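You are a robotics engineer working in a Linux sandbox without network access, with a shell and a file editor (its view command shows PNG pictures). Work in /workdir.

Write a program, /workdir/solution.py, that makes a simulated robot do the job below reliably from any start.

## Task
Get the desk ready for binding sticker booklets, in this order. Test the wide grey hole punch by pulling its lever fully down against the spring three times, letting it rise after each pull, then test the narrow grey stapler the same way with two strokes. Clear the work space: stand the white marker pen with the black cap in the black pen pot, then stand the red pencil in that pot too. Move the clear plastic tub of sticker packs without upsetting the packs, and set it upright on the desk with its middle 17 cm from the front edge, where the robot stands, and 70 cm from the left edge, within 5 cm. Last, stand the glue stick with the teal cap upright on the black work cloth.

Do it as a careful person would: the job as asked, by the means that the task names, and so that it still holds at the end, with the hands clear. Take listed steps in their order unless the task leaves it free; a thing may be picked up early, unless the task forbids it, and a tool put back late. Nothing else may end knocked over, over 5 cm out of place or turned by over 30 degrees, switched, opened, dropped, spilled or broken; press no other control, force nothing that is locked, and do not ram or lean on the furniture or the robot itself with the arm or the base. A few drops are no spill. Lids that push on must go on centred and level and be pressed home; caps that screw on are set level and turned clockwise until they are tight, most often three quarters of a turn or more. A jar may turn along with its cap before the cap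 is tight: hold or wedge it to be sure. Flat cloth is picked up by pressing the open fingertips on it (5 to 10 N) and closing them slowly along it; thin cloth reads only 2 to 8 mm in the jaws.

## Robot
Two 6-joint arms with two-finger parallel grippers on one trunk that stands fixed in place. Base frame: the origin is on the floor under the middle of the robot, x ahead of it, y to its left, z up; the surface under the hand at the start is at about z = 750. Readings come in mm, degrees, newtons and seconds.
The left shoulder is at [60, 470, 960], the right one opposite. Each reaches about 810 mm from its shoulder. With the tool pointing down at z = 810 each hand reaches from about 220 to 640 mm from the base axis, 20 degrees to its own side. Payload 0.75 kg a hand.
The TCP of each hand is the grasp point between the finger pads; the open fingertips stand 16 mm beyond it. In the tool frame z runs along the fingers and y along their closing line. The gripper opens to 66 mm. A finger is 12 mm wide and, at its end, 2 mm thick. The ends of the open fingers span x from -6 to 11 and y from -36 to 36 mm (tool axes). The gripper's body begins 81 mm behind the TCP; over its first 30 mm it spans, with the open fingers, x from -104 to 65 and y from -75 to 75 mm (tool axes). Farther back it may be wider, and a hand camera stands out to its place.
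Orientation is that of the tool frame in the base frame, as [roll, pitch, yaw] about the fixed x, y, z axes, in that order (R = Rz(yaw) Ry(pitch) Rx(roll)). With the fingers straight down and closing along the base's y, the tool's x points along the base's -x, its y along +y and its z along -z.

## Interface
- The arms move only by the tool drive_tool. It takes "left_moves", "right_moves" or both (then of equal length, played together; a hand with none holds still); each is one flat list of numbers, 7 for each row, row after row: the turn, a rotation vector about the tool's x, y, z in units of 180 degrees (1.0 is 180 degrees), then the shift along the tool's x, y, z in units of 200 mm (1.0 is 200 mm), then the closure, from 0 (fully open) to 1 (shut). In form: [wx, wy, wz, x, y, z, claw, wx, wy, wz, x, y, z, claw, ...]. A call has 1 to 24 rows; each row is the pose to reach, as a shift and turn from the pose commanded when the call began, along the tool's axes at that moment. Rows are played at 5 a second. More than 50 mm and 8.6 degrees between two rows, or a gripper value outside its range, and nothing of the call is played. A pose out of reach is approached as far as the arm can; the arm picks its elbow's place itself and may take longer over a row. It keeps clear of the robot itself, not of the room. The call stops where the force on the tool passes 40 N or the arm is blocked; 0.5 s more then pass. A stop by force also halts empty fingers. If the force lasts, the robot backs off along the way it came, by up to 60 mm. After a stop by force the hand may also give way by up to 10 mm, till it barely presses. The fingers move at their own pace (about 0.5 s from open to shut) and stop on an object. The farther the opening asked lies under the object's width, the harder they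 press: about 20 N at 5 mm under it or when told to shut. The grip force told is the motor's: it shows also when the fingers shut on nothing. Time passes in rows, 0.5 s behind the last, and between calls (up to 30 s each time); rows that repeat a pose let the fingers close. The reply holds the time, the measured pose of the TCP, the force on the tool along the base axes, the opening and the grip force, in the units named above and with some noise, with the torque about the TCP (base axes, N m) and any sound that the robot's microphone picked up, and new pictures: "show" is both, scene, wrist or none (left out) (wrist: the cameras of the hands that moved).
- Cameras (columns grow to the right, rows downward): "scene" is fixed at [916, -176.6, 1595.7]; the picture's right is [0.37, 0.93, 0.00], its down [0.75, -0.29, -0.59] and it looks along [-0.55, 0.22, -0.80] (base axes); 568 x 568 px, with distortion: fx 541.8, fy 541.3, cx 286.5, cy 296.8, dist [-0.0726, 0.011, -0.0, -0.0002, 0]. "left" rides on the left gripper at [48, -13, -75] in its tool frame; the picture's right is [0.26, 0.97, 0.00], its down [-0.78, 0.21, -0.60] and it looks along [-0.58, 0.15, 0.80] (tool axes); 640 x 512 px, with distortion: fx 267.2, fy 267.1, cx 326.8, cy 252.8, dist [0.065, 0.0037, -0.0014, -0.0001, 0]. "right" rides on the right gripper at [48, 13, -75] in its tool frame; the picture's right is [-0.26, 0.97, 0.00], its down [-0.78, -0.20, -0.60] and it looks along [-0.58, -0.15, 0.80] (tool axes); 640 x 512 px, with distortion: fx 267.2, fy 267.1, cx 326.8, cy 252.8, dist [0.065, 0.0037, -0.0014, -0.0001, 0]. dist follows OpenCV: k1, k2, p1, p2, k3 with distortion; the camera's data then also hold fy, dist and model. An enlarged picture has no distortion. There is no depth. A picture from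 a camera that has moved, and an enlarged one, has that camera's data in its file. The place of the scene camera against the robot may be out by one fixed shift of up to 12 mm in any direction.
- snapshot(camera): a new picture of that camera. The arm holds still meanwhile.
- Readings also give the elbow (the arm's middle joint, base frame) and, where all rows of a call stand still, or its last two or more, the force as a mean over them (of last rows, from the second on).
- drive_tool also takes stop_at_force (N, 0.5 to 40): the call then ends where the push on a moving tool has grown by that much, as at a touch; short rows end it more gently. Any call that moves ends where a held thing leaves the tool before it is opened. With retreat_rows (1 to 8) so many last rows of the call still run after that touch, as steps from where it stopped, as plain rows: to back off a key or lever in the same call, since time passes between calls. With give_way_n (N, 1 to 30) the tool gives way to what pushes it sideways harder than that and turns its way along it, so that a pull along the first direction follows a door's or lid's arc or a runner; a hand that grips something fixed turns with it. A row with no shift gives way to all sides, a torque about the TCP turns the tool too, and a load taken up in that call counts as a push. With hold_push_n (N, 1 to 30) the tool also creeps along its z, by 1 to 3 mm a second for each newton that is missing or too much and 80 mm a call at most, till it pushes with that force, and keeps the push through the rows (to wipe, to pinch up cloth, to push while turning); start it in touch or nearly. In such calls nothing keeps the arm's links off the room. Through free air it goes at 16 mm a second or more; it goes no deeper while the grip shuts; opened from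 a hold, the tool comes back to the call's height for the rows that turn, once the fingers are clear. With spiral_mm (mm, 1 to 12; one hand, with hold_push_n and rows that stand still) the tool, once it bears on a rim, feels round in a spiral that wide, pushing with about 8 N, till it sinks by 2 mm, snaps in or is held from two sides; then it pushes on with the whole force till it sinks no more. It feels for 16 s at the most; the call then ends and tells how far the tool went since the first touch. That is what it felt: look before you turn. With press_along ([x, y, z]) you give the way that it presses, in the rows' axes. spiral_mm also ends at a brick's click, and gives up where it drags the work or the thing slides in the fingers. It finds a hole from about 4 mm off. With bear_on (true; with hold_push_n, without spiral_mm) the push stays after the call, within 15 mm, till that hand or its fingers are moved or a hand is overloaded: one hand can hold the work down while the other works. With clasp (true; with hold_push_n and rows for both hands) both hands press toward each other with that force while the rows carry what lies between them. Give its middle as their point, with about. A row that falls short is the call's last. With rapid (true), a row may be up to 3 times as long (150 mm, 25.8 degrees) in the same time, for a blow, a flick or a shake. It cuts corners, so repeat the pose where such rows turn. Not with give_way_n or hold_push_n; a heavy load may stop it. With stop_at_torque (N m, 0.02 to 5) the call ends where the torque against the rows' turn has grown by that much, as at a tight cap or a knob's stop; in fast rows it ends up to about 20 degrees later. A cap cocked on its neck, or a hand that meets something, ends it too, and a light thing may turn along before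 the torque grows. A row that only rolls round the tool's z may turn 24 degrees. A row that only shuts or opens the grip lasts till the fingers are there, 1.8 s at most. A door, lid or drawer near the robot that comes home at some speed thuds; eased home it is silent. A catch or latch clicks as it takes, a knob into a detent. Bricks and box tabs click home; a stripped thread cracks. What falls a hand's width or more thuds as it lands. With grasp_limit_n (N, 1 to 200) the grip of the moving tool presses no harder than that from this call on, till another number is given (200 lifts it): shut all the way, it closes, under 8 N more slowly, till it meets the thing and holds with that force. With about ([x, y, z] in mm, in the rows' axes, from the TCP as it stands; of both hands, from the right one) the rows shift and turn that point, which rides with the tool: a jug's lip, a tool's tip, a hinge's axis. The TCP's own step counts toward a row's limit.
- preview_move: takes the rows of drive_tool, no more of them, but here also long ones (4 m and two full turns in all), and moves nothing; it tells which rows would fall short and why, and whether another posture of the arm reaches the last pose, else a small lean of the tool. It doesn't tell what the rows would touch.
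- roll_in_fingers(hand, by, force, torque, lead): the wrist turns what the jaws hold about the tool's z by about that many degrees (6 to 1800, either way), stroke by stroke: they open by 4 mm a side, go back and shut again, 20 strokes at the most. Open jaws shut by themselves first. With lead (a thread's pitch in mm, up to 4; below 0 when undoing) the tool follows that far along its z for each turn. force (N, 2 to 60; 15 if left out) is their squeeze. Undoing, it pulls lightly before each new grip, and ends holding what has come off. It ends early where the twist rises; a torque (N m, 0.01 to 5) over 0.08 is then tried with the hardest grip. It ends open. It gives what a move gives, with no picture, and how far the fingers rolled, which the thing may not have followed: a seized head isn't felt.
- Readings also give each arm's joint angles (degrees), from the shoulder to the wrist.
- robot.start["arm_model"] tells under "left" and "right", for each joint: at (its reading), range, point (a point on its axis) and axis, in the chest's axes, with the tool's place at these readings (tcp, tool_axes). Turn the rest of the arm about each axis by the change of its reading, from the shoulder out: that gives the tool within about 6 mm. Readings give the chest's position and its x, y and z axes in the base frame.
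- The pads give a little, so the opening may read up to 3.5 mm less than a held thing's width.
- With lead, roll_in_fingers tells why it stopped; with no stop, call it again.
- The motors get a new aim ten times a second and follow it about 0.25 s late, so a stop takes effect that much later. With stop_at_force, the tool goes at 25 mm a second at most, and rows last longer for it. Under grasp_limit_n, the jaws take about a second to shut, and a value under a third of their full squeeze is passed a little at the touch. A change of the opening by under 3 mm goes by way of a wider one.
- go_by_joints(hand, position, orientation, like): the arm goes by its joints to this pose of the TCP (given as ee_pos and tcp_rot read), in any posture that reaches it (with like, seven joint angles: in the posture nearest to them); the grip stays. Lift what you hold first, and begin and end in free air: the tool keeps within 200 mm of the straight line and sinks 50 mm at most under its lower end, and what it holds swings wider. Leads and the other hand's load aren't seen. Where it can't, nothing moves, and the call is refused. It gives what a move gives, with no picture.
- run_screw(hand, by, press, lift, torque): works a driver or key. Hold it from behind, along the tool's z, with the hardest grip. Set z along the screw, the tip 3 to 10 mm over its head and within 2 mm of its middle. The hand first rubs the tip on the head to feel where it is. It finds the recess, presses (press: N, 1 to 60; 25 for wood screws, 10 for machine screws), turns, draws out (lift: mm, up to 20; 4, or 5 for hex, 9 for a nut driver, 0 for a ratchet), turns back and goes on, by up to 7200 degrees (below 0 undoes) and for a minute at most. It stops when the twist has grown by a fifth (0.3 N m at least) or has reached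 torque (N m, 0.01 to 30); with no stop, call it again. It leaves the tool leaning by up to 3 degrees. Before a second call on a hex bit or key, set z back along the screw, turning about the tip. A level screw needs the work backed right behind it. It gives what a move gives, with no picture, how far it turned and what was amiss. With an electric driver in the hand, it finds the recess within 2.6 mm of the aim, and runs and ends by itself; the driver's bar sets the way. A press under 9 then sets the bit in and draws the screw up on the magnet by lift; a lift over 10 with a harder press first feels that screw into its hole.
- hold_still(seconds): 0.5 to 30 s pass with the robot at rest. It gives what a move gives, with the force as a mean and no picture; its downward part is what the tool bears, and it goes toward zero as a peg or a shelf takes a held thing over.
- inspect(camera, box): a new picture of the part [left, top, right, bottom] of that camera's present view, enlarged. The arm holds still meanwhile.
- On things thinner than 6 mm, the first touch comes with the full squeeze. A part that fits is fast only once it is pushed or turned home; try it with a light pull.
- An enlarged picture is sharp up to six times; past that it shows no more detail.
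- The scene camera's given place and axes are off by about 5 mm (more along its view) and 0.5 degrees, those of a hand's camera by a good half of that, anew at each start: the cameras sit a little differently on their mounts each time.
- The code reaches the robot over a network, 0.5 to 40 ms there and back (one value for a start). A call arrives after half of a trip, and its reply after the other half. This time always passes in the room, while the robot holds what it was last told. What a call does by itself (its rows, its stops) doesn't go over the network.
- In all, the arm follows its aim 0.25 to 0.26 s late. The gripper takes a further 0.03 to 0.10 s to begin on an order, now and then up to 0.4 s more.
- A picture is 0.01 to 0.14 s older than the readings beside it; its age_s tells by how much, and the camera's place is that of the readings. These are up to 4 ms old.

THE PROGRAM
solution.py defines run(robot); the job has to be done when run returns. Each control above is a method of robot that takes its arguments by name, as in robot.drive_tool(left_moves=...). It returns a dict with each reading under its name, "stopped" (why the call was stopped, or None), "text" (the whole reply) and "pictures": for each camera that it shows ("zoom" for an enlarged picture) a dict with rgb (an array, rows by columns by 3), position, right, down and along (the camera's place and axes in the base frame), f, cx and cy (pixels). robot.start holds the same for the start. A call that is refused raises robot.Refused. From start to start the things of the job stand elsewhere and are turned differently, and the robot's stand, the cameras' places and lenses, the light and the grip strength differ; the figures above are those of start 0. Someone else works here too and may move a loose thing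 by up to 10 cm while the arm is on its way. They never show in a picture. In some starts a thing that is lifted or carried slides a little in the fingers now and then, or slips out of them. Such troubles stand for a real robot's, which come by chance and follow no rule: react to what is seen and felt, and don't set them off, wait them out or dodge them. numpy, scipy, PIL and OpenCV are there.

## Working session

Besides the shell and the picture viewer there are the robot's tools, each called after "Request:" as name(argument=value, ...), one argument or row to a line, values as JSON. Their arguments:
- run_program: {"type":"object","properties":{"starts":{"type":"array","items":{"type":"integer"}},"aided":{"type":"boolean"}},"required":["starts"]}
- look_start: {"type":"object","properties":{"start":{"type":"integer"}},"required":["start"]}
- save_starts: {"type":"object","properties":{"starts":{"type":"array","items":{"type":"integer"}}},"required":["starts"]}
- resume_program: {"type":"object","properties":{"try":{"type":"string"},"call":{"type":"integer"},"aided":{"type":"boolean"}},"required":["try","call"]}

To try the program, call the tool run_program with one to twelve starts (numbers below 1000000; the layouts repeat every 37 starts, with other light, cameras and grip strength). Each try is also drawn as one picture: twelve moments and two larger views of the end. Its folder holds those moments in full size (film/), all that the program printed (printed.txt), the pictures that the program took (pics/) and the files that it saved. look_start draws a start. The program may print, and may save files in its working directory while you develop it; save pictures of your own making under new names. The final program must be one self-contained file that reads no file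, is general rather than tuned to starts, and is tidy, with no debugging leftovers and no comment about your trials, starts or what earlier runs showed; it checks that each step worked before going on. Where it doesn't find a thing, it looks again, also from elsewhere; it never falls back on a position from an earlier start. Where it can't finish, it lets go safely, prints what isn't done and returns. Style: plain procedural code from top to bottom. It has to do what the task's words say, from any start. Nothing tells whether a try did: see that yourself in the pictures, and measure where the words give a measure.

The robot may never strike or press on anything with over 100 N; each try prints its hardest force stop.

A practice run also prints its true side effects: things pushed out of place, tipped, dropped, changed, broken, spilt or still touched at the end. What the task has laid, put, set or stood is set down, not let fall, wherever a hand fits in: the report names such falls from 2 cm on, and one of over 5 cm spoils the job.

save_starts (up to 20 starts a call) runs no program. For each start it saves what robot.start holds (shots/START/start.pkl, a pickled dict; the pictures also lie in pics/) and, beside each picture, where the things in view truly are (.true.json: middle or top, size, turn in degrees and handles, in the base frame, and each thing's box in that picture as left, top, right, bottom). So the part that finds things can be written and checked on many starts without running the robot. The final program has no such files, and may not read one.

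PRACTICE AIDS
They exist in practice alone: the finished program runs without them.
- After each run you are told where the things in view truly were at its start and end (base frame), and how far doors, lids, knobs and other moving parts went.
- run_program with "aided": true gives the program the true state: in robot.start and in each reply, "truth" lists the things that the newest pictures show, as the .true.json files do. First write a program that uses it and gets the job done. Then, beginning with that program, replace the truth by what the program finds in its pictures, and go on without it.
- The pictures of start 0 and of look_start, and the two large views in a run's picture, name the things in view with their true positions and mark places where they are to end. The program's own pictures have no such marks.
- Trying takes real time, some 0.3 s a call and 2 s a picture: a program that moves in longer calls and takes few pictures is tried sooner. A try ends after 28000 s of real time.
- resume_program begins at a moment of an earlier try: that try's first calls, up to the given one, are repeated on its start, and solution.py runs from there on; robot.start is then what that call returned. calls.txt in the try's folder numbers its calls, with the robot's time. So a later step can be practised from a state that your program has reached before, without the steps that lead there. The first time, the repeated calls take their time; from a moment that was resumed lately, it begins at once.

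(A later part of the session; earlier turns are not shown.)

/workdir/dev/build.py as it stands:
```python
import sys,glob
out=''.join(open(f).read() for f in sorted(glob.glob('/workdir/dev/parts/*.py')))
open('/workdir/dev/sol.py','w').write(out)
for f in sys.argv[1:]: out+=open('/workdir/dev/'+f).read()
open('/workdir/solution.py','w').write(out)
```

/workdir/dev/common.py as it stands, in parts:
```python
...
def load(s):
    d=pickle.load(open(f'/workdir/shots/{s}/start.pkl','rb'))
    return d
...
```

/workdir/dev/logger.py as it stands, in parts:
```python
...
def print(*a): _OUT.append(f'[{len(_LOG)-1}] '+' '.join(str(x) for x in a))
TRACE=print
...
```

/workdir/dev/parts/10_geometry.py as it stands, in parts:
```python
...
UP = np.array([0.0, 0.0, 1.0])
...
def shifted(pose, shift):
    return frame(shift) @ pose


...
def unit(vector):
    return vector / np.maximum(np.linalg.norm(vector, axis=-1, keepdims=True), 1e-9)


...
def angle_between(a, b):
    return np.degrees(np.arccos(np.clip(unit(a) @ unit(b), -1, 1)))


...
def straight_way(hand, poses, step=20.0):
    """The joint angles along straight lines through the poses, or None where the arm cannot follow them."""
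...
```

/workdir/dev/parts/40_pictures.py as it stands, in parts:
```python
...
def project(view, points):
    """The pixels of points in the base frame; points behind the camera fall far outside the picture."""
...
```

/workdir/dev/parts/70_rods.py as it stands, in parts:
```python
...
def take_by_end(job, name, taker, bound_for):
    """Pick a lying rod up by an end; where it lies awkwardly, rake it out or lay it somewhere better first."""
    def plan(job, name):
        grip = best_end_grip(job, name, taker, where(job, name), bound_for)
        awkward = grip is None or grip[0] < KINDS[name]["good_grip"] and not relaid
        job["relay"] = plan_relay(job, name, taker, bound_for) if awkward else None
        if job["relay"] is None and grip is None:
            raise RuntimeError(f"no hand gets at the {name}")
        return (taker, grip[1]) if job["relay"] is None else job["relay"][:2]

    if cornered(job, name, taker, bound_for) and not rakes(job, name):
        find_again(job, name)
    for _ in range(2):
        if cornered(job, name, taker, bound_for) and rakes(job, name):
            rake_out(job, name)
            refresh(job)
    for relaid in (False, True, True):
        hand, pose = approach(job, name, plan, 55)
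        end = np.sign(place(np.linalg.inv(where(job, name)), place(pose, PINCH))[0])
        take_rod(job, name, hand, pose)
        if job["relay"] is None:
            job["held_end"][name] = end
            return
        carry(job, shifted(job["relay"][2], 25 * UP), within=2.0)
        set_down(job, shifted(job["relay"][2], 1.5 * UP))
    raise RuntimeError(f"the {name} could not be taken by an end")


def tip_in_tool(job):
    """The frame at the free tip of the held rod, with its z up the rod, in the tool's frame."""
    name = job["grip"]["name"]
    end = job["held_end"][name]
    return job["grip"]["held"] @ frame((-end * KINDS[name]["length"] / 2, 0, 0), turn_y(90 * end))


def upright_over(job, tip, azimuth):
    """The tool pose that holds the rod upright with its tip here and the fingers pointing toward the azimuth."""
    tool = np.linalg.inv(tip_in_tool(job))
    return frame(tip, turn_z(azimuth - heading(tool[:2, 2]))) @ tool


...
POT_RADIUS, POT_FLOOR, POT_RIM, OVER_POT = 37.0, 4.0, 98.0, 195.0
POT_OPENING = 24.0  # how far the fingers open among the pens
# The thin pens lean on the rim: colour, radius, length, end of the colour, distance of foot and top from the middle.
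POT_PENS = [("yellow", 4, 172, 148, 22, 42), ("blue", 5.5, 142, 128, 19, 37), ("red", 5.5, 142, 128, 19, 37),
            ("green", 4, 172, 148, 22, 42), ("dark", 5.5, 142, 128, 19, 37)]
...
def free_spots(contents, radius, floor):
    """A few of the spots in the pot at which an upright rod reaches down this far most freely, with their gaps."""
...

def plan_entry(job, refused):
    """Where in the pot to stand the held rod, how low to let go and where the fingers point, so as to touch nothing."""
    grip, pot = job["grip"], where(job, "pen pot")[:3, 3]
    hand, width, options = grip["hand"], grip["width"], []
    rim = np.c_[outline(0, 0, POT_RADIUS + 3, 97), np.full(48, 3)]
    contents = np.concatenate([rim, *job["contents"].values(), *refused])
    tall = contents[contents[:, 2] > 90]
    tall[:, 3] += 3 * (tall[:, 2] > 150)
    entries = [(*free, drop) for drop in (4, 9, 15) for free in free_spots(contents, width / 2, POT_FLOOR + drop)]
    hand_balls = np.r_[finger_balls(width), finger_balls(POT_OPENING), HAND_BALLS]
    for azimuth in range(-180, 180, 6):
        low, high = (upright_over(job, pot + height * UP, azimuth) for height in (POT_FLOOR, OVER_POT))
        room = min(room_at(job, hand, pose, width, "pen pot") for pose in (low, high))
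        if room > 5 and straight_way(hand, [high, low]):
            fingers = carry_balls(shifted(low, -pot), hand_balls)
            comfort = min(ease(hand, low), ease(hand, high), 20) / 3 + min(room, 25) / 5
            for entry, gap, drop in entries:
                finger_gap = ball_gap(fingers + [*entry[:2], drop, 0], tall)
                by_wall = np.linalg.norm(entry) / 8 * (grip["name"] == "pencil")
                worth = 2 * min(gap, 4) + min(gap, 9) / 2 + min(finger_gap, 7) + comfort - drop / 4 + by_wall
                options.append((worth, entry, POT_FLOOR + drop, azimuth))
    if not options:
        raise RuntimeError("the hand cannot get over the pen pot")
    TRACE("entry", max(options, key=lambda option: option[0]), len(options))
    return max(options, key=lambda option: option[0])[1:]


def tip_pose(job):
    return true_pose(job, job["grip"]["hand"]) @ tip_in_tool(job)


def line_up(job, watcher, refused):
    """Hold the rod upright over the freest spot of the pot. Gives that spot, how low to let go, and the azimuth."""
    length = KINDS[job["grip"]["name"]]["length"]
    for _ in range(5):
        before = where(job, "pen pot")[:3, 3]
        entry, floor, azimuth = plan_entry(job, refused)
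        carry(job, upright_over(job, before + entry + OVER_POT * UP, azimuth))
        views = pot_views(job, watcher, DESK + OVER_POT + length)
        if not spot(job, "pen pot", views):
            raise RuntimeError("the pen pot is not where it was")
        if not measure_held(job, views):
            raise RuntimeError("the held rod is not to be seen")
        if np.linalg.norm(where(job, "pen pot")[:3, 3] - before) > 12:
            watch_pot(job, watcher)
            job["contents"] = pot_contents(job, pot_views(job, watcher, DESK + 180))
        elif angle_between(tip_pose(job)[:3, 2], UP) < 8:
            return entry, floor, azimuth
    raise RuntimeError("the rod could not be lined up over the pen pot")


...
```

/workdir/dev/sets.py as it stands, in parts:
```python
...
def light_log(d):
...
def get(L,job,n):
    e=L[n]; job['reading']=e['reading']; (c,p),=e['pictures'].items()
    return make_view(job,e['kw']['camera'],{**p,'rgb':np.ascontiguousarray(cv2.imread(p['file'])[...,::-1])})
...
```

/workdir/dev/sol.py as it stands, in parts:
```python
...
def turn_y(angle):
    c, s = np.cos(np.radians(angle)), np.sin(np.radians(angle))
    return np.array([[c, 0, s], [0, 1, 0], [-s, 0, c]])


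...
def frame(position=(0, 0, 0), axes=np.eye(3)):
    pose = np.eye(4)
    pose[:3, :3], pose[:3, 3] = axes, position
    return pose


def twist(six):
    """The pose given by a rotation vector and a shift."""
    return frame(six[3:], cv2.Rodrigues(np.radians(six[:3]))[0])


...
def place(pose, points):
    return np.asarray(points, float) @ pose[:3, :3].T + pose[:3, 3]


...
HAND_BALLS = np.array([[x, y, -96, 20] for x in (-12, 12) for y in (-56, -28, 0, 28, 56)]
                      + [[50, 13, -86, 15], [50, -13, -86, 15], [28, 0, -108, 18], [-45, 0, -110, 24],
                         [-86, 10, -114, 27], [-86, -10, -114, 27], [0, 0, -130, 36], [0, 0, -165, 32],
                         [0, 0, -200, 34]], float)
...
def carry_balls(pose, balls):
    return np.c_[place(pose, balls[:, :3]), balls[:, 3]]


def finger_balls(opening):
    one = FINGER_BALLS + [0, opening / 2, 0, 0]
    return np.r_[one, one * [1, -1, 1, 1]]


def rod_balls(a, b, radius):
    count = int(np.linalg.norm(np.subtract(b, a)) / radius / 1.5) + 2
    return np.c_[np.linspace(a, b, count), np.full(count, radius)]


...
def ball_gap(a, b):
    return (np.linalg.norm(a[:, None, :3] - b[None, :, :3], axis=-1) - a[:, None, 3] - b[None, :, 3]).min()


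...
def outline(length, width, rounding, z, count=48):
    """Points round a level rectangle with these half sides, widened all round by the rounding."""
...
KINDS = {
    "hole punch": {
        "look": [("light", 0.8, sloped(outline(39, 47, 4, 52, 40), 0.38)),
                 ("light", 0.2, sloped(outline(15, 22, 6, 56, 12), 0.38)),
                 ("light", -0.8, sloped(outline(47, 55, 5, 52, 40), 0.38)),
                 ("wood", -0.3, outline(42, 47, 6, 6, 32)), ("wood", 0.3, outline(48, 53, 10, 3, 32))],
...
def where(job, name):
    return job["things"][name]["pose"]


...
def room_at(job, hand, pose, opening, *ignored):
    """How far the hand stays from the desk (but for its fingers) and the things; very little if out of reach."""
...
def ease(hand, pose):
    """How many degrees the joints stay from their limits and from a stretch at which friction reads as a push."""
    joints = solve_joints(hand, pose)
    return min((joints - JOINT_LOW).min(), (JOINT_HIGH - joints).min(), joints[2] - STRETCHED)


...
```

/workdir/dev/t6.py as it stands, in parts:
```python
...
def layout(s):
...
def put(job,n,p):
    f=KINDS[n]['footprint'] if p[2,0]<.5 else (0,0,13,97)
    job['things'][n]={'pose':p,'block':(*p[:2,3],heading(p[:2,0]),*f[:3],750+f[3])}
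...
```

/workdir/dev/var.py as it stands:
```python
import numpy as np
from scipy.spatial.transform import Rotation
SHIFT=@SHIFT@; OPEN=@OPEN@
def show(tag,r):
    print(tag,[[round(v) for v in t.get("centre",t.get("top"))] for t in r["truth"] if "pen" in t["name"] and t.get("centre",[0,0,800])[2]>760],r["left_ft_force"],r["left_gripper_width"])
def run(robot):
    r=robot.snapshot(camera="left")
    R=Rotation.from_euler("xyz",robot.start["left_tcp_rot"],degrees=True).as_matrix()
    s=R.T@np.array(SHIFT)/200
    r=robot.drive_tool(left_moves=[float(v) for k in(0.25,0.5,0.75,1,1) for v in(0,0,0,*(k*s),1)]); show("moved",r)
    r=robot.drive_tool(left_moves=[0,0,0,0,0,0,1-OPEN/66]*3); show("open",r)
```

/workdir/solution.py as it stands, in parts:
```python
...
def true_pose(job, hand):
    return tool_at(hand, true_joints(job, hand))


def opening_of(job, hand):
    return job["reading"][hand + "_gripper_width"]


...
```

```bash
cd /workdir/dev; cp -r parts parts_v2; cat ed.py; cat > /tmp/e.py <<'E'
from ed import sub,swap
f='parts/70_rods.py'
s=open(f).read()
a=s.index('def plan_entry'); b=s.index('def tip_pose')
s=s[:a]+'''def plan_entry(job, refused):
    """Where in the pot to stand the held rod, how low to let go and where the fingers point, so as to touch nothing.

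    The rod is let go higher where the fingers do not fit in among the pens.
    """
    grip, pot = job["grip"], where(job, "pen pot")[:3, 3]
    hand, width, lean, options = grip["hand"], grip["width"], np.radians(KINDS[grip["name"]]["pot_lean"]), []
    rim = np.c_[outline(0, 0, POT_RADIUS + 3, 97), np.full(48, 3)]
    contents = np.concatenate([rim, *job["contents"].values(), *refused])
    tall = contents[contents[:, 2] > 90]
    tall[:, 3] += 1.5 * (tall[:, 2] > 150)
    entries = [(*free, drop) for drop in POT_DROPS for free in free_spots(contents, width / 2, POT_FLOOR + min(drop, 15))]
    hand_balls = np.r_[finger_balls(width), finger_balls(POT_OPENING), HAND_BALLS]
    for azimuth in range(-180, 180, 6):
        low, high = (upright_over(job, pot + height * UP, azimuth) for height in (POT_FLOOR, OVER_POT))
        room = min(room_at(job, hand, pose, width, "pen pot") for pose in (low, high))
        if room > 5 and straight_way(hand, [high, low]):
            fingers = carry_balls(shifted(low, -pot), hand_balls)
            comfort = min(ease(hand, low), ease(hand, high), 20) / 3 + min(room, 25) / 5
            for entry, gap, drop in entries:
                outward = np.outer(lean * fingers[:, 2], [*unit(entry), 0])
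                finger_gap = ball_gap(fingers + outward + [*entry[:2], drop, 0], tall)
                free = 2 * min(gap, 4) + min(gap, 9) / 2 + 1.5 * min(finger_gap, 5) + min(finger_gap, 8)
                worth = free + comfort - drop / 4 - max(drop - 15, 0) / 2 + np.linalg.norm(entry) / 8 * (lean > 0)
                options.append((worth, entry, POT_FLOOR + drop, azimuth))
    if not options:
        raise RuntimeError("the hand cannot get over the pen pot")
    TRACE("entry", max(options, key=lambda option: option[0]), len(options))
    return max(options, key=lambda option: option[0])[1:]


'''+s[b:]
s=s.replace('''POT_OPENING = 24.0  # how far the fingers open among the pens
''','''POT_OPENING = 24.0  # how far the fingers open among the pens
POT_DROPS = (4, 9, 15, 21, 27)  # how far over the pot's floor a rod may be let go
''')
s=s.replace('''        before = where(job, "pen pot")[:3, 3]
        entry, floor, azimuth = plan_entry(job, refused)
''','''        before, reach = where(job, "pen pot")[:3, 3], np.linalg.norm(tip_in_tool(job)[:3, 3])
        entry, floor, azimuth = plan_entry(job, refused)
''')
s=s.replace('''        if np.linalg.norm(where(job, "pen pot")[:3, 3] - before) > 12:
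            watch_pot''','''        slid = abs(np.linalg.norm(tip_in_tool(job)[:3, 3]) - reach) > 4
        if np.linalg.norm(where(job, "pen pot")[:3, 3] - before) > 12:
            watch_pot''')
s=s.replace('''elif angle_between(tip_pose(job)[:3, 2], UP) < 8:
            return entry''','''elif angle_between(tip_pose(job)[:3, 2], UP) < 8 and not slid:
            return entry''')
open(f,'w').write(s)
E
PYTHONPATH=. python3 /tmp/e.py; python3 build.py logger.py; grep -n "def unit" -A3 parts/10_geometry.py; sed -n 1,30p t6.py
```

```text
def sub(f,a,b):
    import glob
    p=glob.glob('/workdir/dev/parts/'+f+'*')[0]; s=open(p).read(); assert s.count(a)==1,(f,s.count(a),a); open(p,'w').write(s.replace(a,b))
def swap(f,a,b,new):
    import glob
    p=glob.glob('/workdir/dev/parts/'+f+'*')[0]; s=open(p).read(); i=s.index(a); j=s.index(b,i) if b else len(s); open(p,'w').write(s[:i]+new+s[j:])
60:def unit(vector):
61-    return vector / np.maximum(np.linalg.norm(vector, axis=-1, keepdims=True), 1e-9)
62-
63-
from t2 import *
def layout(s):
    T={}
    for t in truth(s):
        if t.get('tilt',0)<20 and not(t['name']=='pen pot' and 'centre' in t): T.setdefault(t['name'],t)
    if 'pencil' not in T: T['pencil']={'centre':(247,360,754),'yaw':-66}
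    if 'hole punch' not in T: T['hole punch']={'centre':np.add(T['hole punch lever']['centre'],[10,0,0]),'yaw':-90}
    if 'stapler' not in T: T['stapler']={'centre':T['stapler arm']['centre'],'yaw':-90}
    if 'sticker tub' not in T: T['sticker tub']={'centre':np.add(T['desk front strip']['top'],[364,27,0]),'yaw':-135}
    if 'pen pot' not in T: T['pen pot']={'top':{28:(546,254,754),33:(543,388,754),15:(580,350,754)}[s]}
    job=new_job(R0(load(s)))
    for n in NAMES:
        c,y=tpose(T,n); k=KINDS[n]; p=shifted(frame(k['rests'][0][:3,3],turn_z(y or 0)@k['rests'][0][:3,:3]),[c[0],c[1],0]); put(job,n,p)
    d=T['desk front strip']['top']; job['goal']=np.array([d[0]-125+170,d[1]+200])
    b=where(job,'tub')@frame((0,185 if where(job,'tub')[0,1]>0 else -185,0)); job['keep_out']=[(*b[:2,3],heading(b[:2,0]),220,100,0,860)]
    return job
def put(job,n,p):
    f=KINDS[n]['footprint'] if p[2,0]<.5 else (0,0,13,97)
    job['things'][n]={'pose':p,'block':(*p[:2,3],heading(p[:2,0]),*f[:3],750+f[3])}
def options(job,name,hand='left'):
    k=KINDS[name]; rod=job['things'][name]['pose']; pot=job['things']['pen pot']['pose'][:3,3]; out=[]
    for end in(1,-1):
        inset=14 if name=='marker' else (18 if end==1 else 26)
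        for lean,roll in((50,0),(45,0),(40,0),(35,0),(30,0),(20,0),(35,180),(30,180),(20,180)):
            R=pointing(heading(-end*rod[:2,0]),lean,roll); g=place(rod,[end*(k['length']/2-inset),0,0]); g[2]=751
            pose=frame(g-R@[6 if roll==0 else -6,0,16],R); q=reach_joints(hand,pose)
            if q is None or reach_joints(hand,shifted(pose,45*UP)) is None: continue
            b=arm_balls(hand,q,2*k['radius']+16); gap=min(block_gaps(b,blocks_but(job,name)).min(),(b[14:,2]-b[14:,3]).min()-750)
            n=0
            for az in range(-180,180,10):
```

```bash
cd /workdir/dev; cat > t74.py <<'E'
from t6 import *
import t6,ds,pickle,sys
rod=sys.argv[1]; C=pickle.load(open(f'cases_{rod}.pkl','rb'))[int(sys.argv[2])::4]
src=open('parts_v2/70_rods.py').read(); src=src[src.index('def plan_entry'):src.index('def tip_pose')].replace('def plan_entry','def plan_old'); exec(src,ds.__dict__)
for c in C:
    s=int(c['d'].split('start')[1])%37; job=layout(s); put(job,'pen pot',frame(c['pot']))
    del job['things']['marker']
    if rod=='pencil': del job['things']['pencil']
    job['contents']=c['cont']; job['held_end'][rod]=1
    e=np.array([*c['entry'][1:3],0]); lean=twist(np.r_[np.cross(UP,unit(e))*KINDS[rod]['pot_lean'],0,0,0])
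    job['grip']=dict(name=rod,hand=c['hand'],width=2*KINDS[rod]['radius'],held=np.linalg.inv(c['pose'])@frame(c['me'])@lean@frame(axes=turn_y(-90)))
    out=[]
    for fn in(ds.plan_old,ds.plan_entry):
        t=time.time()
        try: entry,floor,az=fn(job,[])
        except Exception as x: out.append(str(x)); continue
        foot=entry+floor*UP; lean=twist(np.r_[np.cross(UP,unit(entry))*KINDS[rod]['pot_lean'],0,0,0])
        pose=frame(foot)@lean@frame(-foot)@upright_over(job,foot,az)
        F=carry_balls(pose,np.r_[finger_balls(job['grip']['width']),finger_balls(24),HAND_BALLS]); A=np.concatenate(list(c['cont'].values()))
        out.append('floor %2d az %4d fg %5.1f gap %4.1f ease %2d r %2d %.1fs'%(floor,az,ball_gap(F,A),ball_gap(rod_balls(foot+8*UP,foot+150*UP,job['grip']['width']/2),A),ease(c['hand'],shifted(pose,c['pot'])),np.linalg.norm(entry),time.time()-t))
    print(c['d'][14:].ljust(14),' | '.join(out),flush=True)
E
cat par.sh; nproc; for r in marker pencil; do for i in 0 1 2 3; do OMP_NUM_THREADS=1 python3 t74.py $r $i > /tmp/o$i 2>&1 & done; wait; cat /tmp/o[0-3] | sort; done
```

```text
export OMP_NUM_THREADS=1; (python3 $1 $2 1 2 5 6 11 >o1 & python3 $1 $2 18 28 31 32 33 > o2; wait); cat o1 o2 | sort -k2,2 -s
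2
018_start11    floor 19 az  -54 fg   5.5 gap  2.8 ease 27 r  5 0.6s | floor 19 az  -54 fg   5.5 gap  2.8 ease 27 r  5 0.9s
018_start15    floor 19 az  -42 fg   4.6 gap  3.6 ease 26 r  6 0.5s | floor 19 az  -42 fg   4.6 gap  3.6 ease 26 r  6 0.8s
018_start16    floor 19 az  -78 fg   7.9 gap  3.4 ease 36 r  8 0.7s | floor 19 az  -78 fg   7.9 gap  3.4 ease 36 r  8 1.1s
018_start17    floor 19 az   12 fg   4.7 gap  3.5 ease 26 r  7 0.5s | floor 19 az  -48 fg   8.5 gap  3.5 ease 23 r  7 0.8s
018_start18    floor 19 az    0 fg   2.3 gap  2.8 ease 16 r  7 0.4s | floor 25 az    0 fg   6.8 gap  3.2 ease 15 r  7 0.6s
018_start19    floor 19 az  -30 fg   1.0 gap  3.2 ease 20 r  7 0.5s | floor 19 az  -36 fg   3.2 gap  3.1 ease 24 r  8 0.8s
018_start20    floor 19 az   12 fg   9.9 gap  2.8 ease 24 r  7 0.4s | floor 19 az   12 fg   9.9 gap  2.8 ease 24 r  7 0.7s
018_start21    floor 19 az   18 fg   5.9 gap  2.5 ease 23 r  6 0.5s | floor 19 az   18 fg   5.9 gap  2.5 ease 23 r  6 0.8s
019_start24    floor 19 az   36 fg   9.6 gap  3.3 ease 34 r  7 0.6s | floor 19 az   36 fg   9.6 gap  3.3 ease 34 r  7 1.2s
019_start26    floor 19 az  -48 fg   3.9 gap  2.5 ease 22 r  6 0.5s | floor 19 az  -66 fg   7.3 gap  2.1 ease 25 r  6 0.8s
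019_start27    floor 19 az    6 fg  -2.1 gap  3.3 ease 17 r  8 0.6s | floor 19 az  -66 fg   4.7 gap  3.3 ease 20 r  8 1.3s
019_start29    floor 19 az   12 fg  10.2 gap  3.1 ease 21 r  8 0.5s | floor 19 az   12 fg  10.2 gap  3.1 ease 21 r  8 0.7s
019_start33    floor 19 az   48 fg  -0.9 gap  4.1 ease 36 r  4 1.2s | floor 31 az   48 fg   5.9 gap  5.3 ease 36 r  4 1.4s
019_start33    floor 19 az  -36 fg   0.9 gap  3.9 ease 18 r  7 0.7s | floor 19 az  -36 fg   0.9 gap  3.9 ease 18 r  7 1.3s
019_start36    floor 19 az  -42 fg   3.6 gap  2.7 ease 20 r  6 0.4s | floor 19 az  -60 fg   6.3 gap  3.5 ease 26 r  7 0.8s
023_start23    floor 19 az  -48 fg   7.3 gap  3.2 ease 27 r  7 0.5s | floor 19 az  -48 fg   7.3 gap  3.2 ease 27 r  7 1.0s
023_start28    floor 19 az    0 fg  -0.3 gap  3.4 ease 21 r  7 0.6s | floor 31 az    0 fg   6.8 gap  4.6 ease 22 r  7 1.0s
023_start30    floor 19 az   12 fg   9.9 gap  3.3 ease 26 r  7 0.7s | floor 19 az   12 fg   9.9 gap  3.3 ease 26 r  7 1.0s
023_start35    floor 19 az  -42 fg   7.2 gap  2.9 ease 22 r  6 0.6s | floor 19 az  -42 fg   7.2 gap  2.9 ease 22 r  6 0.9s
023_start40    floor 19 az    0 fg  10.6 gap  2.6 ease 23 r  6 0.5s | floor 19 az    0 fg  10.6 gap  2.6 ease 23 r  6 0.9s
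023_start54    floor  8 az   12 fg  11.0 gap  9.9 ease 18 r 18 0.6s | floor  8 az   12 fg  11.0 gap  9.9 ease 18 r 18 0.9s
024_start111   floor 19 az   18 fg   9.2 gap  2.7 ease 24 r  7 0.8s | floor 19 az   18 fg   9.2 gap  2.7 ease 24 r  7 1.5s
024_start112   floor 19 az  -36 fg   2.0 gap  3.8 ease 26 r  7 0.6s | floor 25 az  -36 fg   6.1 gap  4.3 ease 27 r  7 0.9s
024_start113   floor 19 az   30 fg   7.6 gap  3.3 ease 20 r  7 0.8s | floor 19 az   36 fg   7.3 gap  3.3 ease 25 r  7 1.3s
024_start115   floor 13 az   30 fg   5.9 gap  3.3 ease 32 r  7 0.9s | floor 19 az   30 fg  10.0 gap  3.3 ease 33 r  6 1.2s
024_start116   floor 19 az   42 fg   5.0 gap  2.6 ease 42 r  6 0.9s | floor 19 az   42 fg   5.0 gap  2.6 ease 42 r  6 1.4s
024_start117   floor 13 az  -24 fg  -5.7 gap  2.9 ease  9 r  5 0.4s | floor 31 az  -24 fg   1.8 gap  4.0 ease 12 r  8 0.6s
025_start113   floor 19 az   30 fg   7.6 gap  3.3 ease 20 r  7 0.8s | floor 19 az   30 fg   7.6 gap  3.3 ease 20 r  7 1.4s
025_start116   floor 19 az   48 fg   7.2 gap  2.6 ease 38 r  6 0.8s | floor 19 az   48 fg   7.2 gap  2.6 ease 38 r  6 1.3s
025_start120   floor 19 az   -6 fg   4.3 gap  2.5 ease 18 r  6 0.6s | floor 19 az  -12 fg   5.7 gap  2.5 ease  8 r  6 1.0s
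025_start125   floor 19 az   12 fg   7.3 gap  3.0 ease 16 r  8 0.4s | floor 19 az   12 fg   7.3 gap  3.0 ease 16 r  8 0.6s
025_start133   floor 19 az  -42 fg   2.3 gap  3.3 ease 26 r  7 0.6s | floor 25 az  -36 fg   6.7 gap  3.8 ease 22 r  7 0.9s
025_start142   floor 19 az    6 fg   9.6 gap  3.0 ease 23 r  6 0.5s | floor 19 az    6 fg   9.6 gap  3.0 ease 23 r  6 0.8s
027_start143   floor 19 az   30 fg   9.2 gap  3.9 ease 21 r  7 1.0s | floor 19 az   30 fg   9.2 gap  3.9 ease 21 r  7 1.5s
027_start145   floor 19 az   12 fg  10.5 gap  2.8 ease 24 r  6 0.6s | floor 19 az   12 fg  10.5 gap  2.8 ease 24 r  6 1.0s
027_start148   floor 19 az   18 fg   7.2 gap  3.2 ease 24 r  7 0.7s | floor 19 az   24 fg   8.2 gap  3.2 ease 30 r  7 1.2s
027_start201   floor 19 az  -78 fg   9.7 gap  3.4 ease 38 r  8 0.8s | floor 19 az  -78 fg   9.7 gap  3.4 ease 38 r  8 1.2s
027_start252   floor 19 az   12 fg   6.2 gap  3.3 ease 25 r  7 0.7s | floor 19 az   12 fg   6.2 gap  3.3 ease 25 r  7 0.7s
027_start303   floor 19 az   36 fg   9.4 gap  2.6 ease 30 r  7 0.7s | floor 19 az   36 fg   9.4 gap  2.6 ease 30 r  7 1.1s
035_start1004  floor 19 az   48 fg   5.0 gap  2.6 ease 38 r  6 0.9s | floor 19 az   48 fg   5.0 gap  2.6 ease 38 r  6 1.4s
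035_start1005  floor 19 az  -24 fg   0.9 gap  2.8 ease 12 r  8 0.3s | floor 25 az  -24 fg   5.3 gap  2.7 ease 12 r  9 0.5s
035_start1031  floor 19 az   30 fg   8.6 gap  3.9 ease 21 r  7 0.6s | floor 19 az   30 fg   8.6 gap  3.9 ease 21 r  7 0.8s
037_start1004  floor 19 az   42 fg   3.6 gap  2.6 ease 41 r  6 0.9s | floor 19 az   48 fg   5.0 gap  2.6 ease 38 r  6 1.4s
037_start1005  floor 19 az  -24 fg  -0.5 gap  2.8 ease 12 r  8 0.2s | floor 31 az  -24 fg   9.4 gap  3.2 ease 10 r  9 0.4s
037_start1031  floor 19 az   30 fg   5.8 gap  3.9 ease 20 r  7 0.4s | floor 19 az   30 fg   5.8 gap  3.9 ease 20 r  7 0.7s
037_start143   floor 19 az   30 fg   7.9 gap  3.9 ease 21 r  7 0.4s | floor 19 az   30 fg   7.9 gap  3.9 ease 21 r  7 0.7s
018_start11    floor  8 az    6 fg  11.5 gap  5.4 ease 29 r 28 0.8s | floor  8 az    6 fg  11.5 gap  5.4 ease 29 r 28 1.1s
018_start15    floor  8 az    0 fg   5.9 gap  4.3 ease 21 r 28 0.7s | floor  8 az    0 fg   8.7 gap  4.3 ease 14 r 28 1.1s
018_start16    floor  8 az  -90 fg  13.1 gap  6.0 ease 38 r 29 0.8s | floor  8 az  -90 fg  11.7 gap  4.8 ease 39 r 27 1.3s
018_start17    floor  8 az  -36 fg   9.7 gap  4.9 ease 28 r 28 0.8s | floor  8 az  -36 fg   9.7 gap  4.9 ease 28 r 28 1.2s
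018_start18    floor  8 az    0 fg   2.1 gap  4.8 ease  6 r 28 0.4s | floor 13 az    0 fg  10.5 gap  4.4 ease 20 r 28 0.7s
018_start19    floor 13 az   12 fg  10.5 gap  4.5 ease 26 r 28 0.8s | floor 13 az   12 fg  10.5 gap  4.5 ease 26 r 28 1.1s
018_start20    floor  8 az   -6 fg  10.1 gap  4.8 ease 23 r 27 0.6s | floor  8 az   -6 fg  10.1 gap  4.8 ease 23 r 27 1.0s
018_start21    floor  8 az  -36 fg   6.2 gap  4.7 ease 10 r 28 0.7s | floor  8 az    6 fg  10.1 gap  4.7 ease 21 r 28 1.0s
019_start24    floor  8 az  -36 fg   2.9 gap  3.8 ease 16 r 28 1.1s | floor  8 az   42 fg   8.0 gap  4.8 ease 35 r 27 1.8s
019_start26    floor  8 az  -54 fg   8.2 gap  5.4 ease 21 r 27 0.7s | floor  8 az  -54 fg   8.2 gap  5.4 ease 21 r 27 1.2s
019_start27    floor 13 az  -54 fg  11.0 gap  4.8 ease 27 r 27 0.9s | floor  8 az  -54 fg   7.7 gap  4.8 ease 28 r 27 1.3s
019_start29    floor  8 az    6 fg   7.3 gap  4.9 ease 24 r 27 0.7s | floor  8 az    6 fg  10.2 gap  4.0 ease 25 r 29 1.1s
019_start33    floor 13 az  -36 fg   2.0 gap  5.5 ease 27 r 27 1.0s | floor  8 az   36 fg   8.2 gap  5.5 ease 35 r 28 1.3s
019_start36    floor  8 az  -36 fg  10.7 gap  4.8 ease 25 r 26 0.5s | floor  8 az  -36 fg  10.7 gap  4.8 ease 25 r 26 0.7s
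023_start23    floor  8 az  -36 fg   9.8 gap  5.0 ease 18 r 28 0.4s | floor  8 az  -36 fg   9.8 gap  5.0 ease 18 r 28 0.6s
023_start28    floor  8 az    6 fg  10.1 gap  5.6 ease 14 r 27 0.9s | floor  8 az   12 fg   8.0 gap  7.7 ease 21 r 25 1.2s
023_start30    floor  8 az    0 fg   7.8 gap  5.2 ease 27 r 28 0.6s | floor  8 az    0 fg   7.8 gap  5.2 ease 27 r 28 1.0s
023_start35    floor  8 az  -66 fg  10.6 gap  5.3 ease 32 r 28 0.7s | floor  8 az  -66 fg  10.6 gap  5.3 ease 32 r 28 1.1s
023_start40    floor  8 az  -54 fg   7.3 gap  5.5 ease 20 r 28 0.6s | floor  8 az   18 fg   9.2 gap  4.9 ease 27 r 28 0.8s
023_start54    floor  8 az   12 fg  20.6 gap  9.7 ease 12 r 25 0.6s | floor  8 az   12 fg  15.8 gap  8.8 ease 11 r 24 0.9s
024_start111   floor  8 az   42 fg   5.8 gap  4.0 ease 46 r 28 1.0s | floor  8 az   24 fg   8.7 gap  3.7 ease 42 r 28 1.5s
024_start112   floor  8 az   12 fg   7.7 gap  4.6 ease 28 r 27 0.7s | floor 13 az   12 fg  11.3 gap  4.2 ease 27 r 27 1.1s
024_start115   floor  8 az   24 fg   9.1 gap  5.4 ease 32 r 27 0.7s | floor  8 az   24 fg   9.1 gap  5.4 ease 32 r 27 1.3s
024_start116   floor  8 az    0 fg   7.6 gap  4.2 ease 29 r 28 0.7s | floor  8 az   54 fg   8.5 gap  4.2 ease 24 r 28 1.6s
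024_start117   floor 19 az  -24 fg  -0.2 gap  4.9 ease  4 r 28 0.5s | floor 19 az  -18 fg   9.3 gap  4.1 ease 16 r 28 0.7s
025_start113   floor 13 az   54 fg   6.1 gap  5.0 ease 34 r 26 1.0s | floor 13 az   66 fg   7.7 gap  5.0 ease 45 r 26 1.6s
025_start116   floor  8 az    0 fg  10.1 gap  5.1 ease 24 r 28 1.1s | floor  8 az    0 fg  10.1 gap  5.1 ease 24 r 28 1.6s
025_start120   floor  8 az  -42 fg   8.5 gap  5.4 ease 26 r 28 0.8s | floor  8 az  -42 fg   8.5 gap  5.4 ease 26 r 28 1.1s
025_start125   floor 13 az    6 fg   9.9 gap  5.4 ease 19 r 28 0.5s | floor 13 az    6 fg   9.9 gap  5.4 ease 19 r 28 0.9s
025_start133   floor 19 az  -42 fg   7.3 gap  4.7 ease 31 r 28 0.8s | floor  8 az  -42 fg   8.3 gap  4.7 ease 16 r 28 1.2s
025_start142   floor  8 az  -36 fg   9.3 gap  5.1 ease 13 r 28 0.8s | floor  8 az  -36 fg   9.3 gap  5.1 ease 13 r 28 1.0s
026_start113   floor 13 az   54 fg   7.1 gap  4.9 ease 40 r 26 0.9s | floor 13 az   72 fg   9.1 gap  4.9 ease 41 r 26 1.3s
027_start145   floor 13 az  -60 fg   6.1 gap  4.9 ease 26 r 27 0.7s | floor 13 az   18 fg   8.6 gap  4.9 ease 23 r 27 1.1s
027_start148   floor  8 az   36 fg   9.7 gap  5.5 ease 44 r 27 0.9s | floor  8 az   24 fg   9.0 gap  5.5 ease 35 r 27 1.3s
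027_start201   floor  8 az   36 fg   7.9 gap  5.5 ease 31 r 28 0.8s | floor  8 az   42 fg   8.7 gap  5.5 ease 25 r 28 1.3s
027_start252   floor 13 az    6 fg   4.1 gap  4.7 ease 29 r 27 0.6s | floor 19 az  -36 fg   7.7 gap  4.7 ease 19 r 27 1.0s
027_start303   floor  8 az   48 fg   9.9 gap  4.3 ease 34 r 28 0.8s | floor  8 az   42 fg   9.8 gap  4.3 ease 28 r 28 1.5s
032_start143   floor  8 az  -30 fg   6.6 gap  5.3 ease 13 r 28 1.0s | floor  8 az   48 fg   8.0 gap  4.9 ease 33 r 28 1.6s
035_start1004  floor  8 az    0 fg   9.0 gap  4.2 ease 23 r 28 0.8s | floor  8 az  -90 fg   9.1 gap  4.8 ease 28 r 27 1.5s
035_start1005  floor 19 az  -24 fg   2.9 gap  4.7 ease 10 r 28 0.4s | floor 19 az  -18 fg  10.6 gap  4.3 ease 16 r 28 1.0s
035_start1031  floor  8 az   54 fg   7.9 gap  4.3 ease 36 r 28 0.9s | floor  8 az   30 fg   8.7 gap  4.3 ease 20 r 28 1.3s
037_start1004  floor  8 az    0 fg   8.0 gap  5.3 ease 22 r 28 1.0s | floor  8 az   18 fg  10.1 gap  5.3 ease 40 r 28 0.9s
037_start1005  floor  8 az    0 fg   4.5 gap  5.2 ease  9 r 26 0.5s | floor 13 az  -12 fg  10.4 gap  5.2 ease 17 r 26 0.7s
037_start1031  floor  8 az   54 fg   8.0 gap  5.1 ease 35 r 28 0.9s | floor  8 az   30 fg   9.2 gap  5.1 ease 22 r 28 1.4s
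037_start143   floor  8 az  -36 fg   5.6 gap  4.3 ease 23 r 28 0.5s | floor  8 az   42 fg   7.5 gap  5.1 ease 28 r 28 0.7s
```

```bash
cd /workdir; sed 's/@SHIFT@/[4,0,36]/; s/@OPEN@/24/' dev/var.py > solution.py; cat >> solution.py <<'E'
    r=robot.drive_tool(left_moves=[v for k in (1,2,3,4,5,5) for v in (0,0,0,0.02*k,0,-0.06*k,1-OPEN/66)]); show("away",r)
E
```

```text
(no output)
```

Request:
resume_program(
  try="039_start1016",
  call=138,
  aided=true,
)

```text
start 1016: the program ran to its end; ended at 290 s after 4 calls; force stops 0; side effects: pen pot pen3 was pushed out of place; picture: runs/046_start1016/film.png
truly, at the start (base frame, mm): hole punch lever middle [330.0, -60.0, 808.0], turned to -0.0 degrees (shut 0.0, open 16.0); stapler arm middle [360.0, 119.0, 791.0], turned to -0.0 degrees (shut 0.0, open 9.0); marker pen middle [460.0, 192.0, 759.0], turned 69.0 degrees; pen pot top [618.0, 369.0, 754.0], turned -43.0 degrees; pencil middle [327.0, 397.0, 754.0], turned 110.0 degrees; sticker tub middle [639.0, 127.0, 783.0], turned -135.0 degrees; desk front strip top [275.0, 100.0, 750.0], turned -90.0 degrees; glue stick middle [380.0, -169.0, 798.0], turned 43.0 degrees; work cloth middle [567.0, -189.0, 751.0]; hole punch middle [340.0, -60.0, 769.0], turned -90.0 degrees; stapler middle [360.0, 120.0, 766.0], turned -90.0 degrees; pencil middle [588.0, 359.0, 839.0], turned 19.0 degrees; pen middle [613.0, 341.0, 825.0], turned 77.0 degrees; marker pen middle [607.0, 382.0, 821.0], turned 63.0 degrees; pen middle [625.0, 396.0, 825.0], turned -107.0 degrees; pen middle [638.0, 349.0, 825.0], turned 139.0 degrees
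truly, at the end (base frame, mm): hole punch lever middle [333.0, -60.0, 808.0], turned to -0.0 degrees (shut 0.0, open 16.0); stapler arm middle [360.0, 118.0, 791.0], turned to -0.0 degrees (shut 0.0, open 9.0); marker pen middle [621.0, 367.0, 822.0], turned 26.0 degrees; pen pot top [618.0, 369.0, 754.0], turned -43.0 degrees; pencil middle [327.0, 397.0, 754.0], turned 110.0 degrees; sticker tub middle [639.0, 127.0, 783.0], turned -135.0 degrees; desk front strip top [275.0, 100.0, 750.0], turned -90.0 degrees; glue stick middle [380.0, -169.0, 798.0], turned 43.0 degrees; work cloth middle [567.0, -189.0, 751.0]; pencil middle [588.0, 361.0, 839.0], turned 14.0 degrees; pencil middle [638.0, 358.0, 828.0], turned 106.0 degrees; marker pen middle [608.0, 382.0, 821.0], turned 63.0 degrees; pen middle [613.0, 341.0, 825.0], turned 75.0 degrees; pen middle [626.0, 344.0, 824.0], turned 61.0 degrees; pen middle [634.0, 378.0, 815.0], turned 134.0 degrees; pen pot middle [618.0, 369.0, 799.0], turned -43.0 degrees
truly, parts that move: hole punch lever turns from 0 (shut) to 16 (open) degrees: -0 at the start, -0 to -0 on the way, -0 at the end; stapler arm turns from 0 (shut) to 9 (open) degrees: -0 at the start, -0 to -0 on the way, -0 at the end
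moved [[623, 368, 845], [618, 369, 754], [649, 378, 839], [588, 360, 839], [627, 395, 825], [639, 350, 825], [613, 341, 825], [608, 382, 821], [618, 369, 799]] [-1.6, 0.0, -8.6] 19.0
open [[622, 367, 822], [618, 369, 754], [588, 361, 839], [638, 358, 828], [627, 344, 824], [614, 341, 824], [608, 382, 821], [634, 378, 815], [618, 369, 799]] [-0.3, -1.4, -7.7] 23.8
away [[621, 367, 822], [618, 369, 754], [588, 361, 839], [638, 358, 828], [608, 382, 821], [613, 341, 825], [626, 344, 824], [634, 378, 815], [618, 369, 799]] [14.1, 0.1, -4.9] 23.8
```

```bash
cd /workdir; cp dev/final_v2.py solution.py; cd dev; grep -n "def project" -A12 parts/40_pictures.py; cat > t75.py <<'E'
from sets import *
ims=[]
for d in ('037_start1004','037_start1031','037_start1005'):
    L,job=light_log(d)
    ns=[e['n'] for e in L if e['call']=='inspect' and 'lower_into_pot' in e['stack']][4:6]
    for n in ns:
        v=get(L,job,n); (c,p),=L[n]['pictures'].items(); im=cv2.imread(p['file']); hand='left'
        pose=true_pose(job,hand); B=carry_balls(pose,finger_balls(opening_of(job,hand)))
        uv=project(v,B[:,:3]); uv=np.array(uv[0] if isinstance(uv,tuple) else uv)
        z=np.linalg.norm(B[:,:3]-p['position'],axis=1); f=p['f']
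        c0=uv.mean(0); h=f*75/z.mean(); k=450/(2*h)
        M=np.array([[k,0,225-k*c0[0]],[0,k,225-k*c0[1]]]); im=cv2.warpAffine(im,M,(450,450),flags=cv2.INTER_CUBIC)
        im=(255*(im/255.)**0.6).astype(np.uint8)
        for q,r,zz in zip(uv,B[:,3],z): cv2.circle(im,tuple(int(x) for x in M@[q[0],q[1],1]),int(k*f*r/zz),(0,255,0),1)
        ims.append(im)
cv2.imwrite('../viz/a.png',np.vstack([np.hstack(ims[0::2]),np.hstack(ims[1::2])]))
E
python3 t75.py
```

```text
54:def project(view, points):
55-    """The pixels of points in the base frame; points behind the camera fall far outside the picture."""
56-    x, y, z = np.moveaxis((np.asarray(points, float) - view["eye"][:3, 3]) @ view["eye"][:3, :3], -1, 0)
57-    k1, k2, p1, p2, _ = view["dist"]
58-    ahead = z > 0.35 * np.hypot(x, y)
59-    x, y = x / np.where(ahead, z, 1e9), y / np.where(ahead, z, 1e9)
60-    r2 = x * x + y * y
61-    scale = 1 + k1 * r2 + k2 * r2 * r2
62-    u = view["lens"][0, 0] * (x * scale + 2 * p1 * x * y + p2 * (r2 + 2 * x * x)) + view["lens"][0, 2]
63-    v = view["lens"][1, 1] * (y * scale + p1 * (r2 + 2 * y * y) + 2 * p2 * x * y) + view["lens"][1, 2]
64-    return np.where(ahead[..., None], np.stack([u, v], -1), -9999)
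65-
66-
```

View /workdir/viz/a.png

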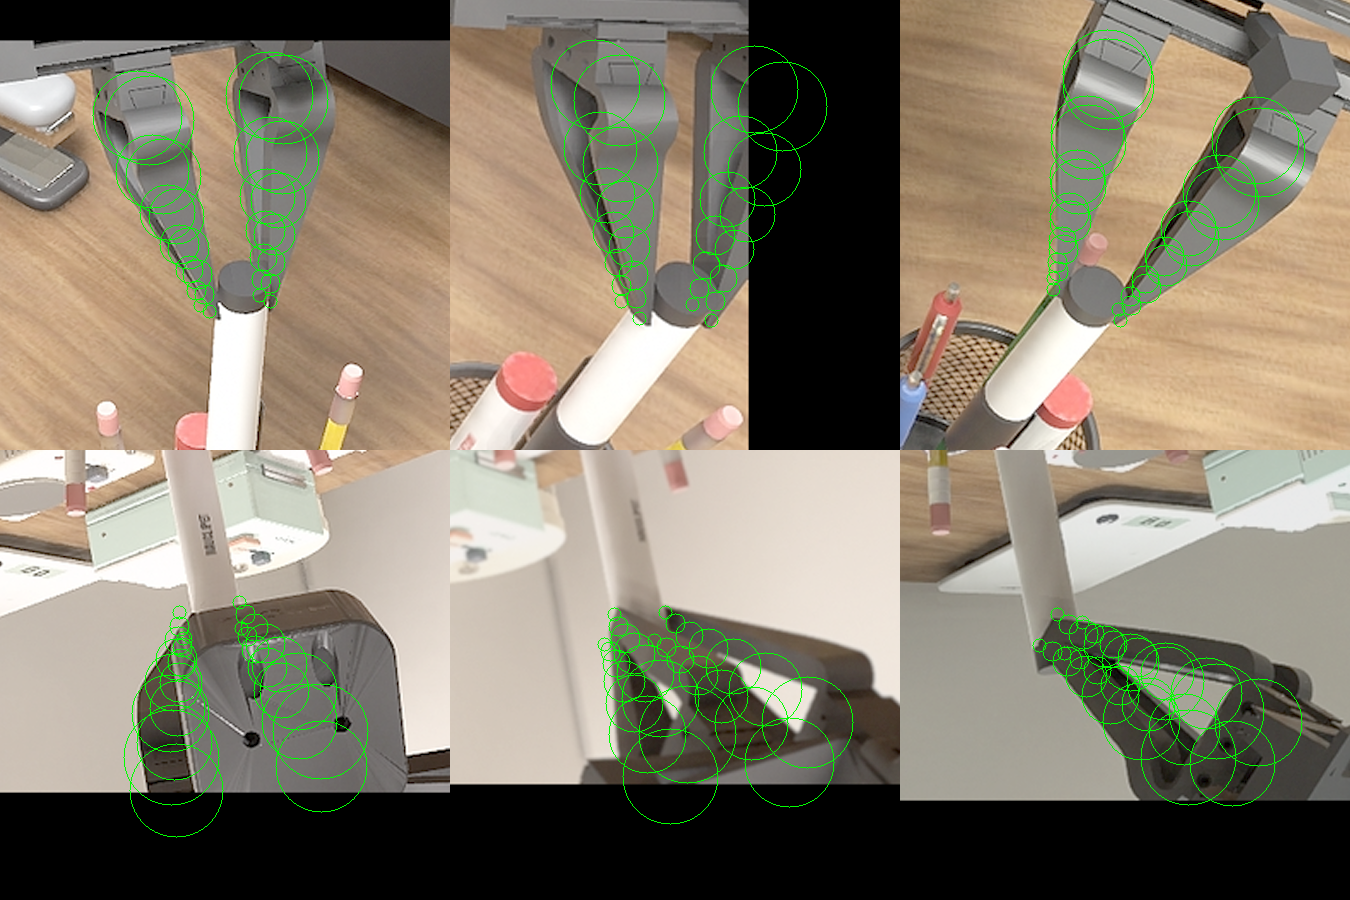

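```bash
cd /workdir/dev; cat > t76.py <<'E'
from sets import *
ims=[]
PROF=eval(sys.argv[1])
def draw(L,job,n,size=450,half=62):
    v=get(L,job,n); (c,p),=L[n]['pictures'].items(); im=cv2.imread(p['file']); hand='left'
    pose=true_pose(job,hand); w=opening_of(job,hand)/2
    mid=place(pose,[0,0,-20]); c0=project(v,mid); h=p['f']*half/np.linalg.norm(mid-p['position']); k=size/(2*h)
    M=np.array([[k,0,size/2-k*c0[0]],[0,k,size/2-k*c0[1]]]); im=cv2.warpAffine(im,M,(size,size),flags=cv2.INTER_CUBIC)
    im=(255*(im/255.)**0.6).astype(np.uint8)
    for sy in(1,-1):
        for sx in(1,-1):
            for o in(0,1):
                pts=np.array([[sx*hw,sy*(w+o*t),16-d] for d,hw,t in PROF]); uv=project(v,place(pose,pts))@M[:,:2].T+M[:,2]
                cv2.polylines(im,[np.int32(uv*8)],False,(0,255,0) if o else (0,0,255),1,cv2.LINE_AA,3)
    return im
for d in ('035_start1004','037_start1031','037_start1005','035_start1005'):
    L,job=light_log(d)
    ns=[e['n'] for e in L if e['call']=='inspect' and 'lower_into_pot' in e['stack']]
    for n in (ns[4],ns[5],ns[-1]): ims.append(draw(L,job,n,380))
cv2.imwrite('../viz/a.png',np.vstack([np.hstack(ims[i::3]) for i in range(3)]))
E
python3 t76.py "[(0,6,2),(58,31,21),(68,31,22)]"
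```

```text
(no output)
```

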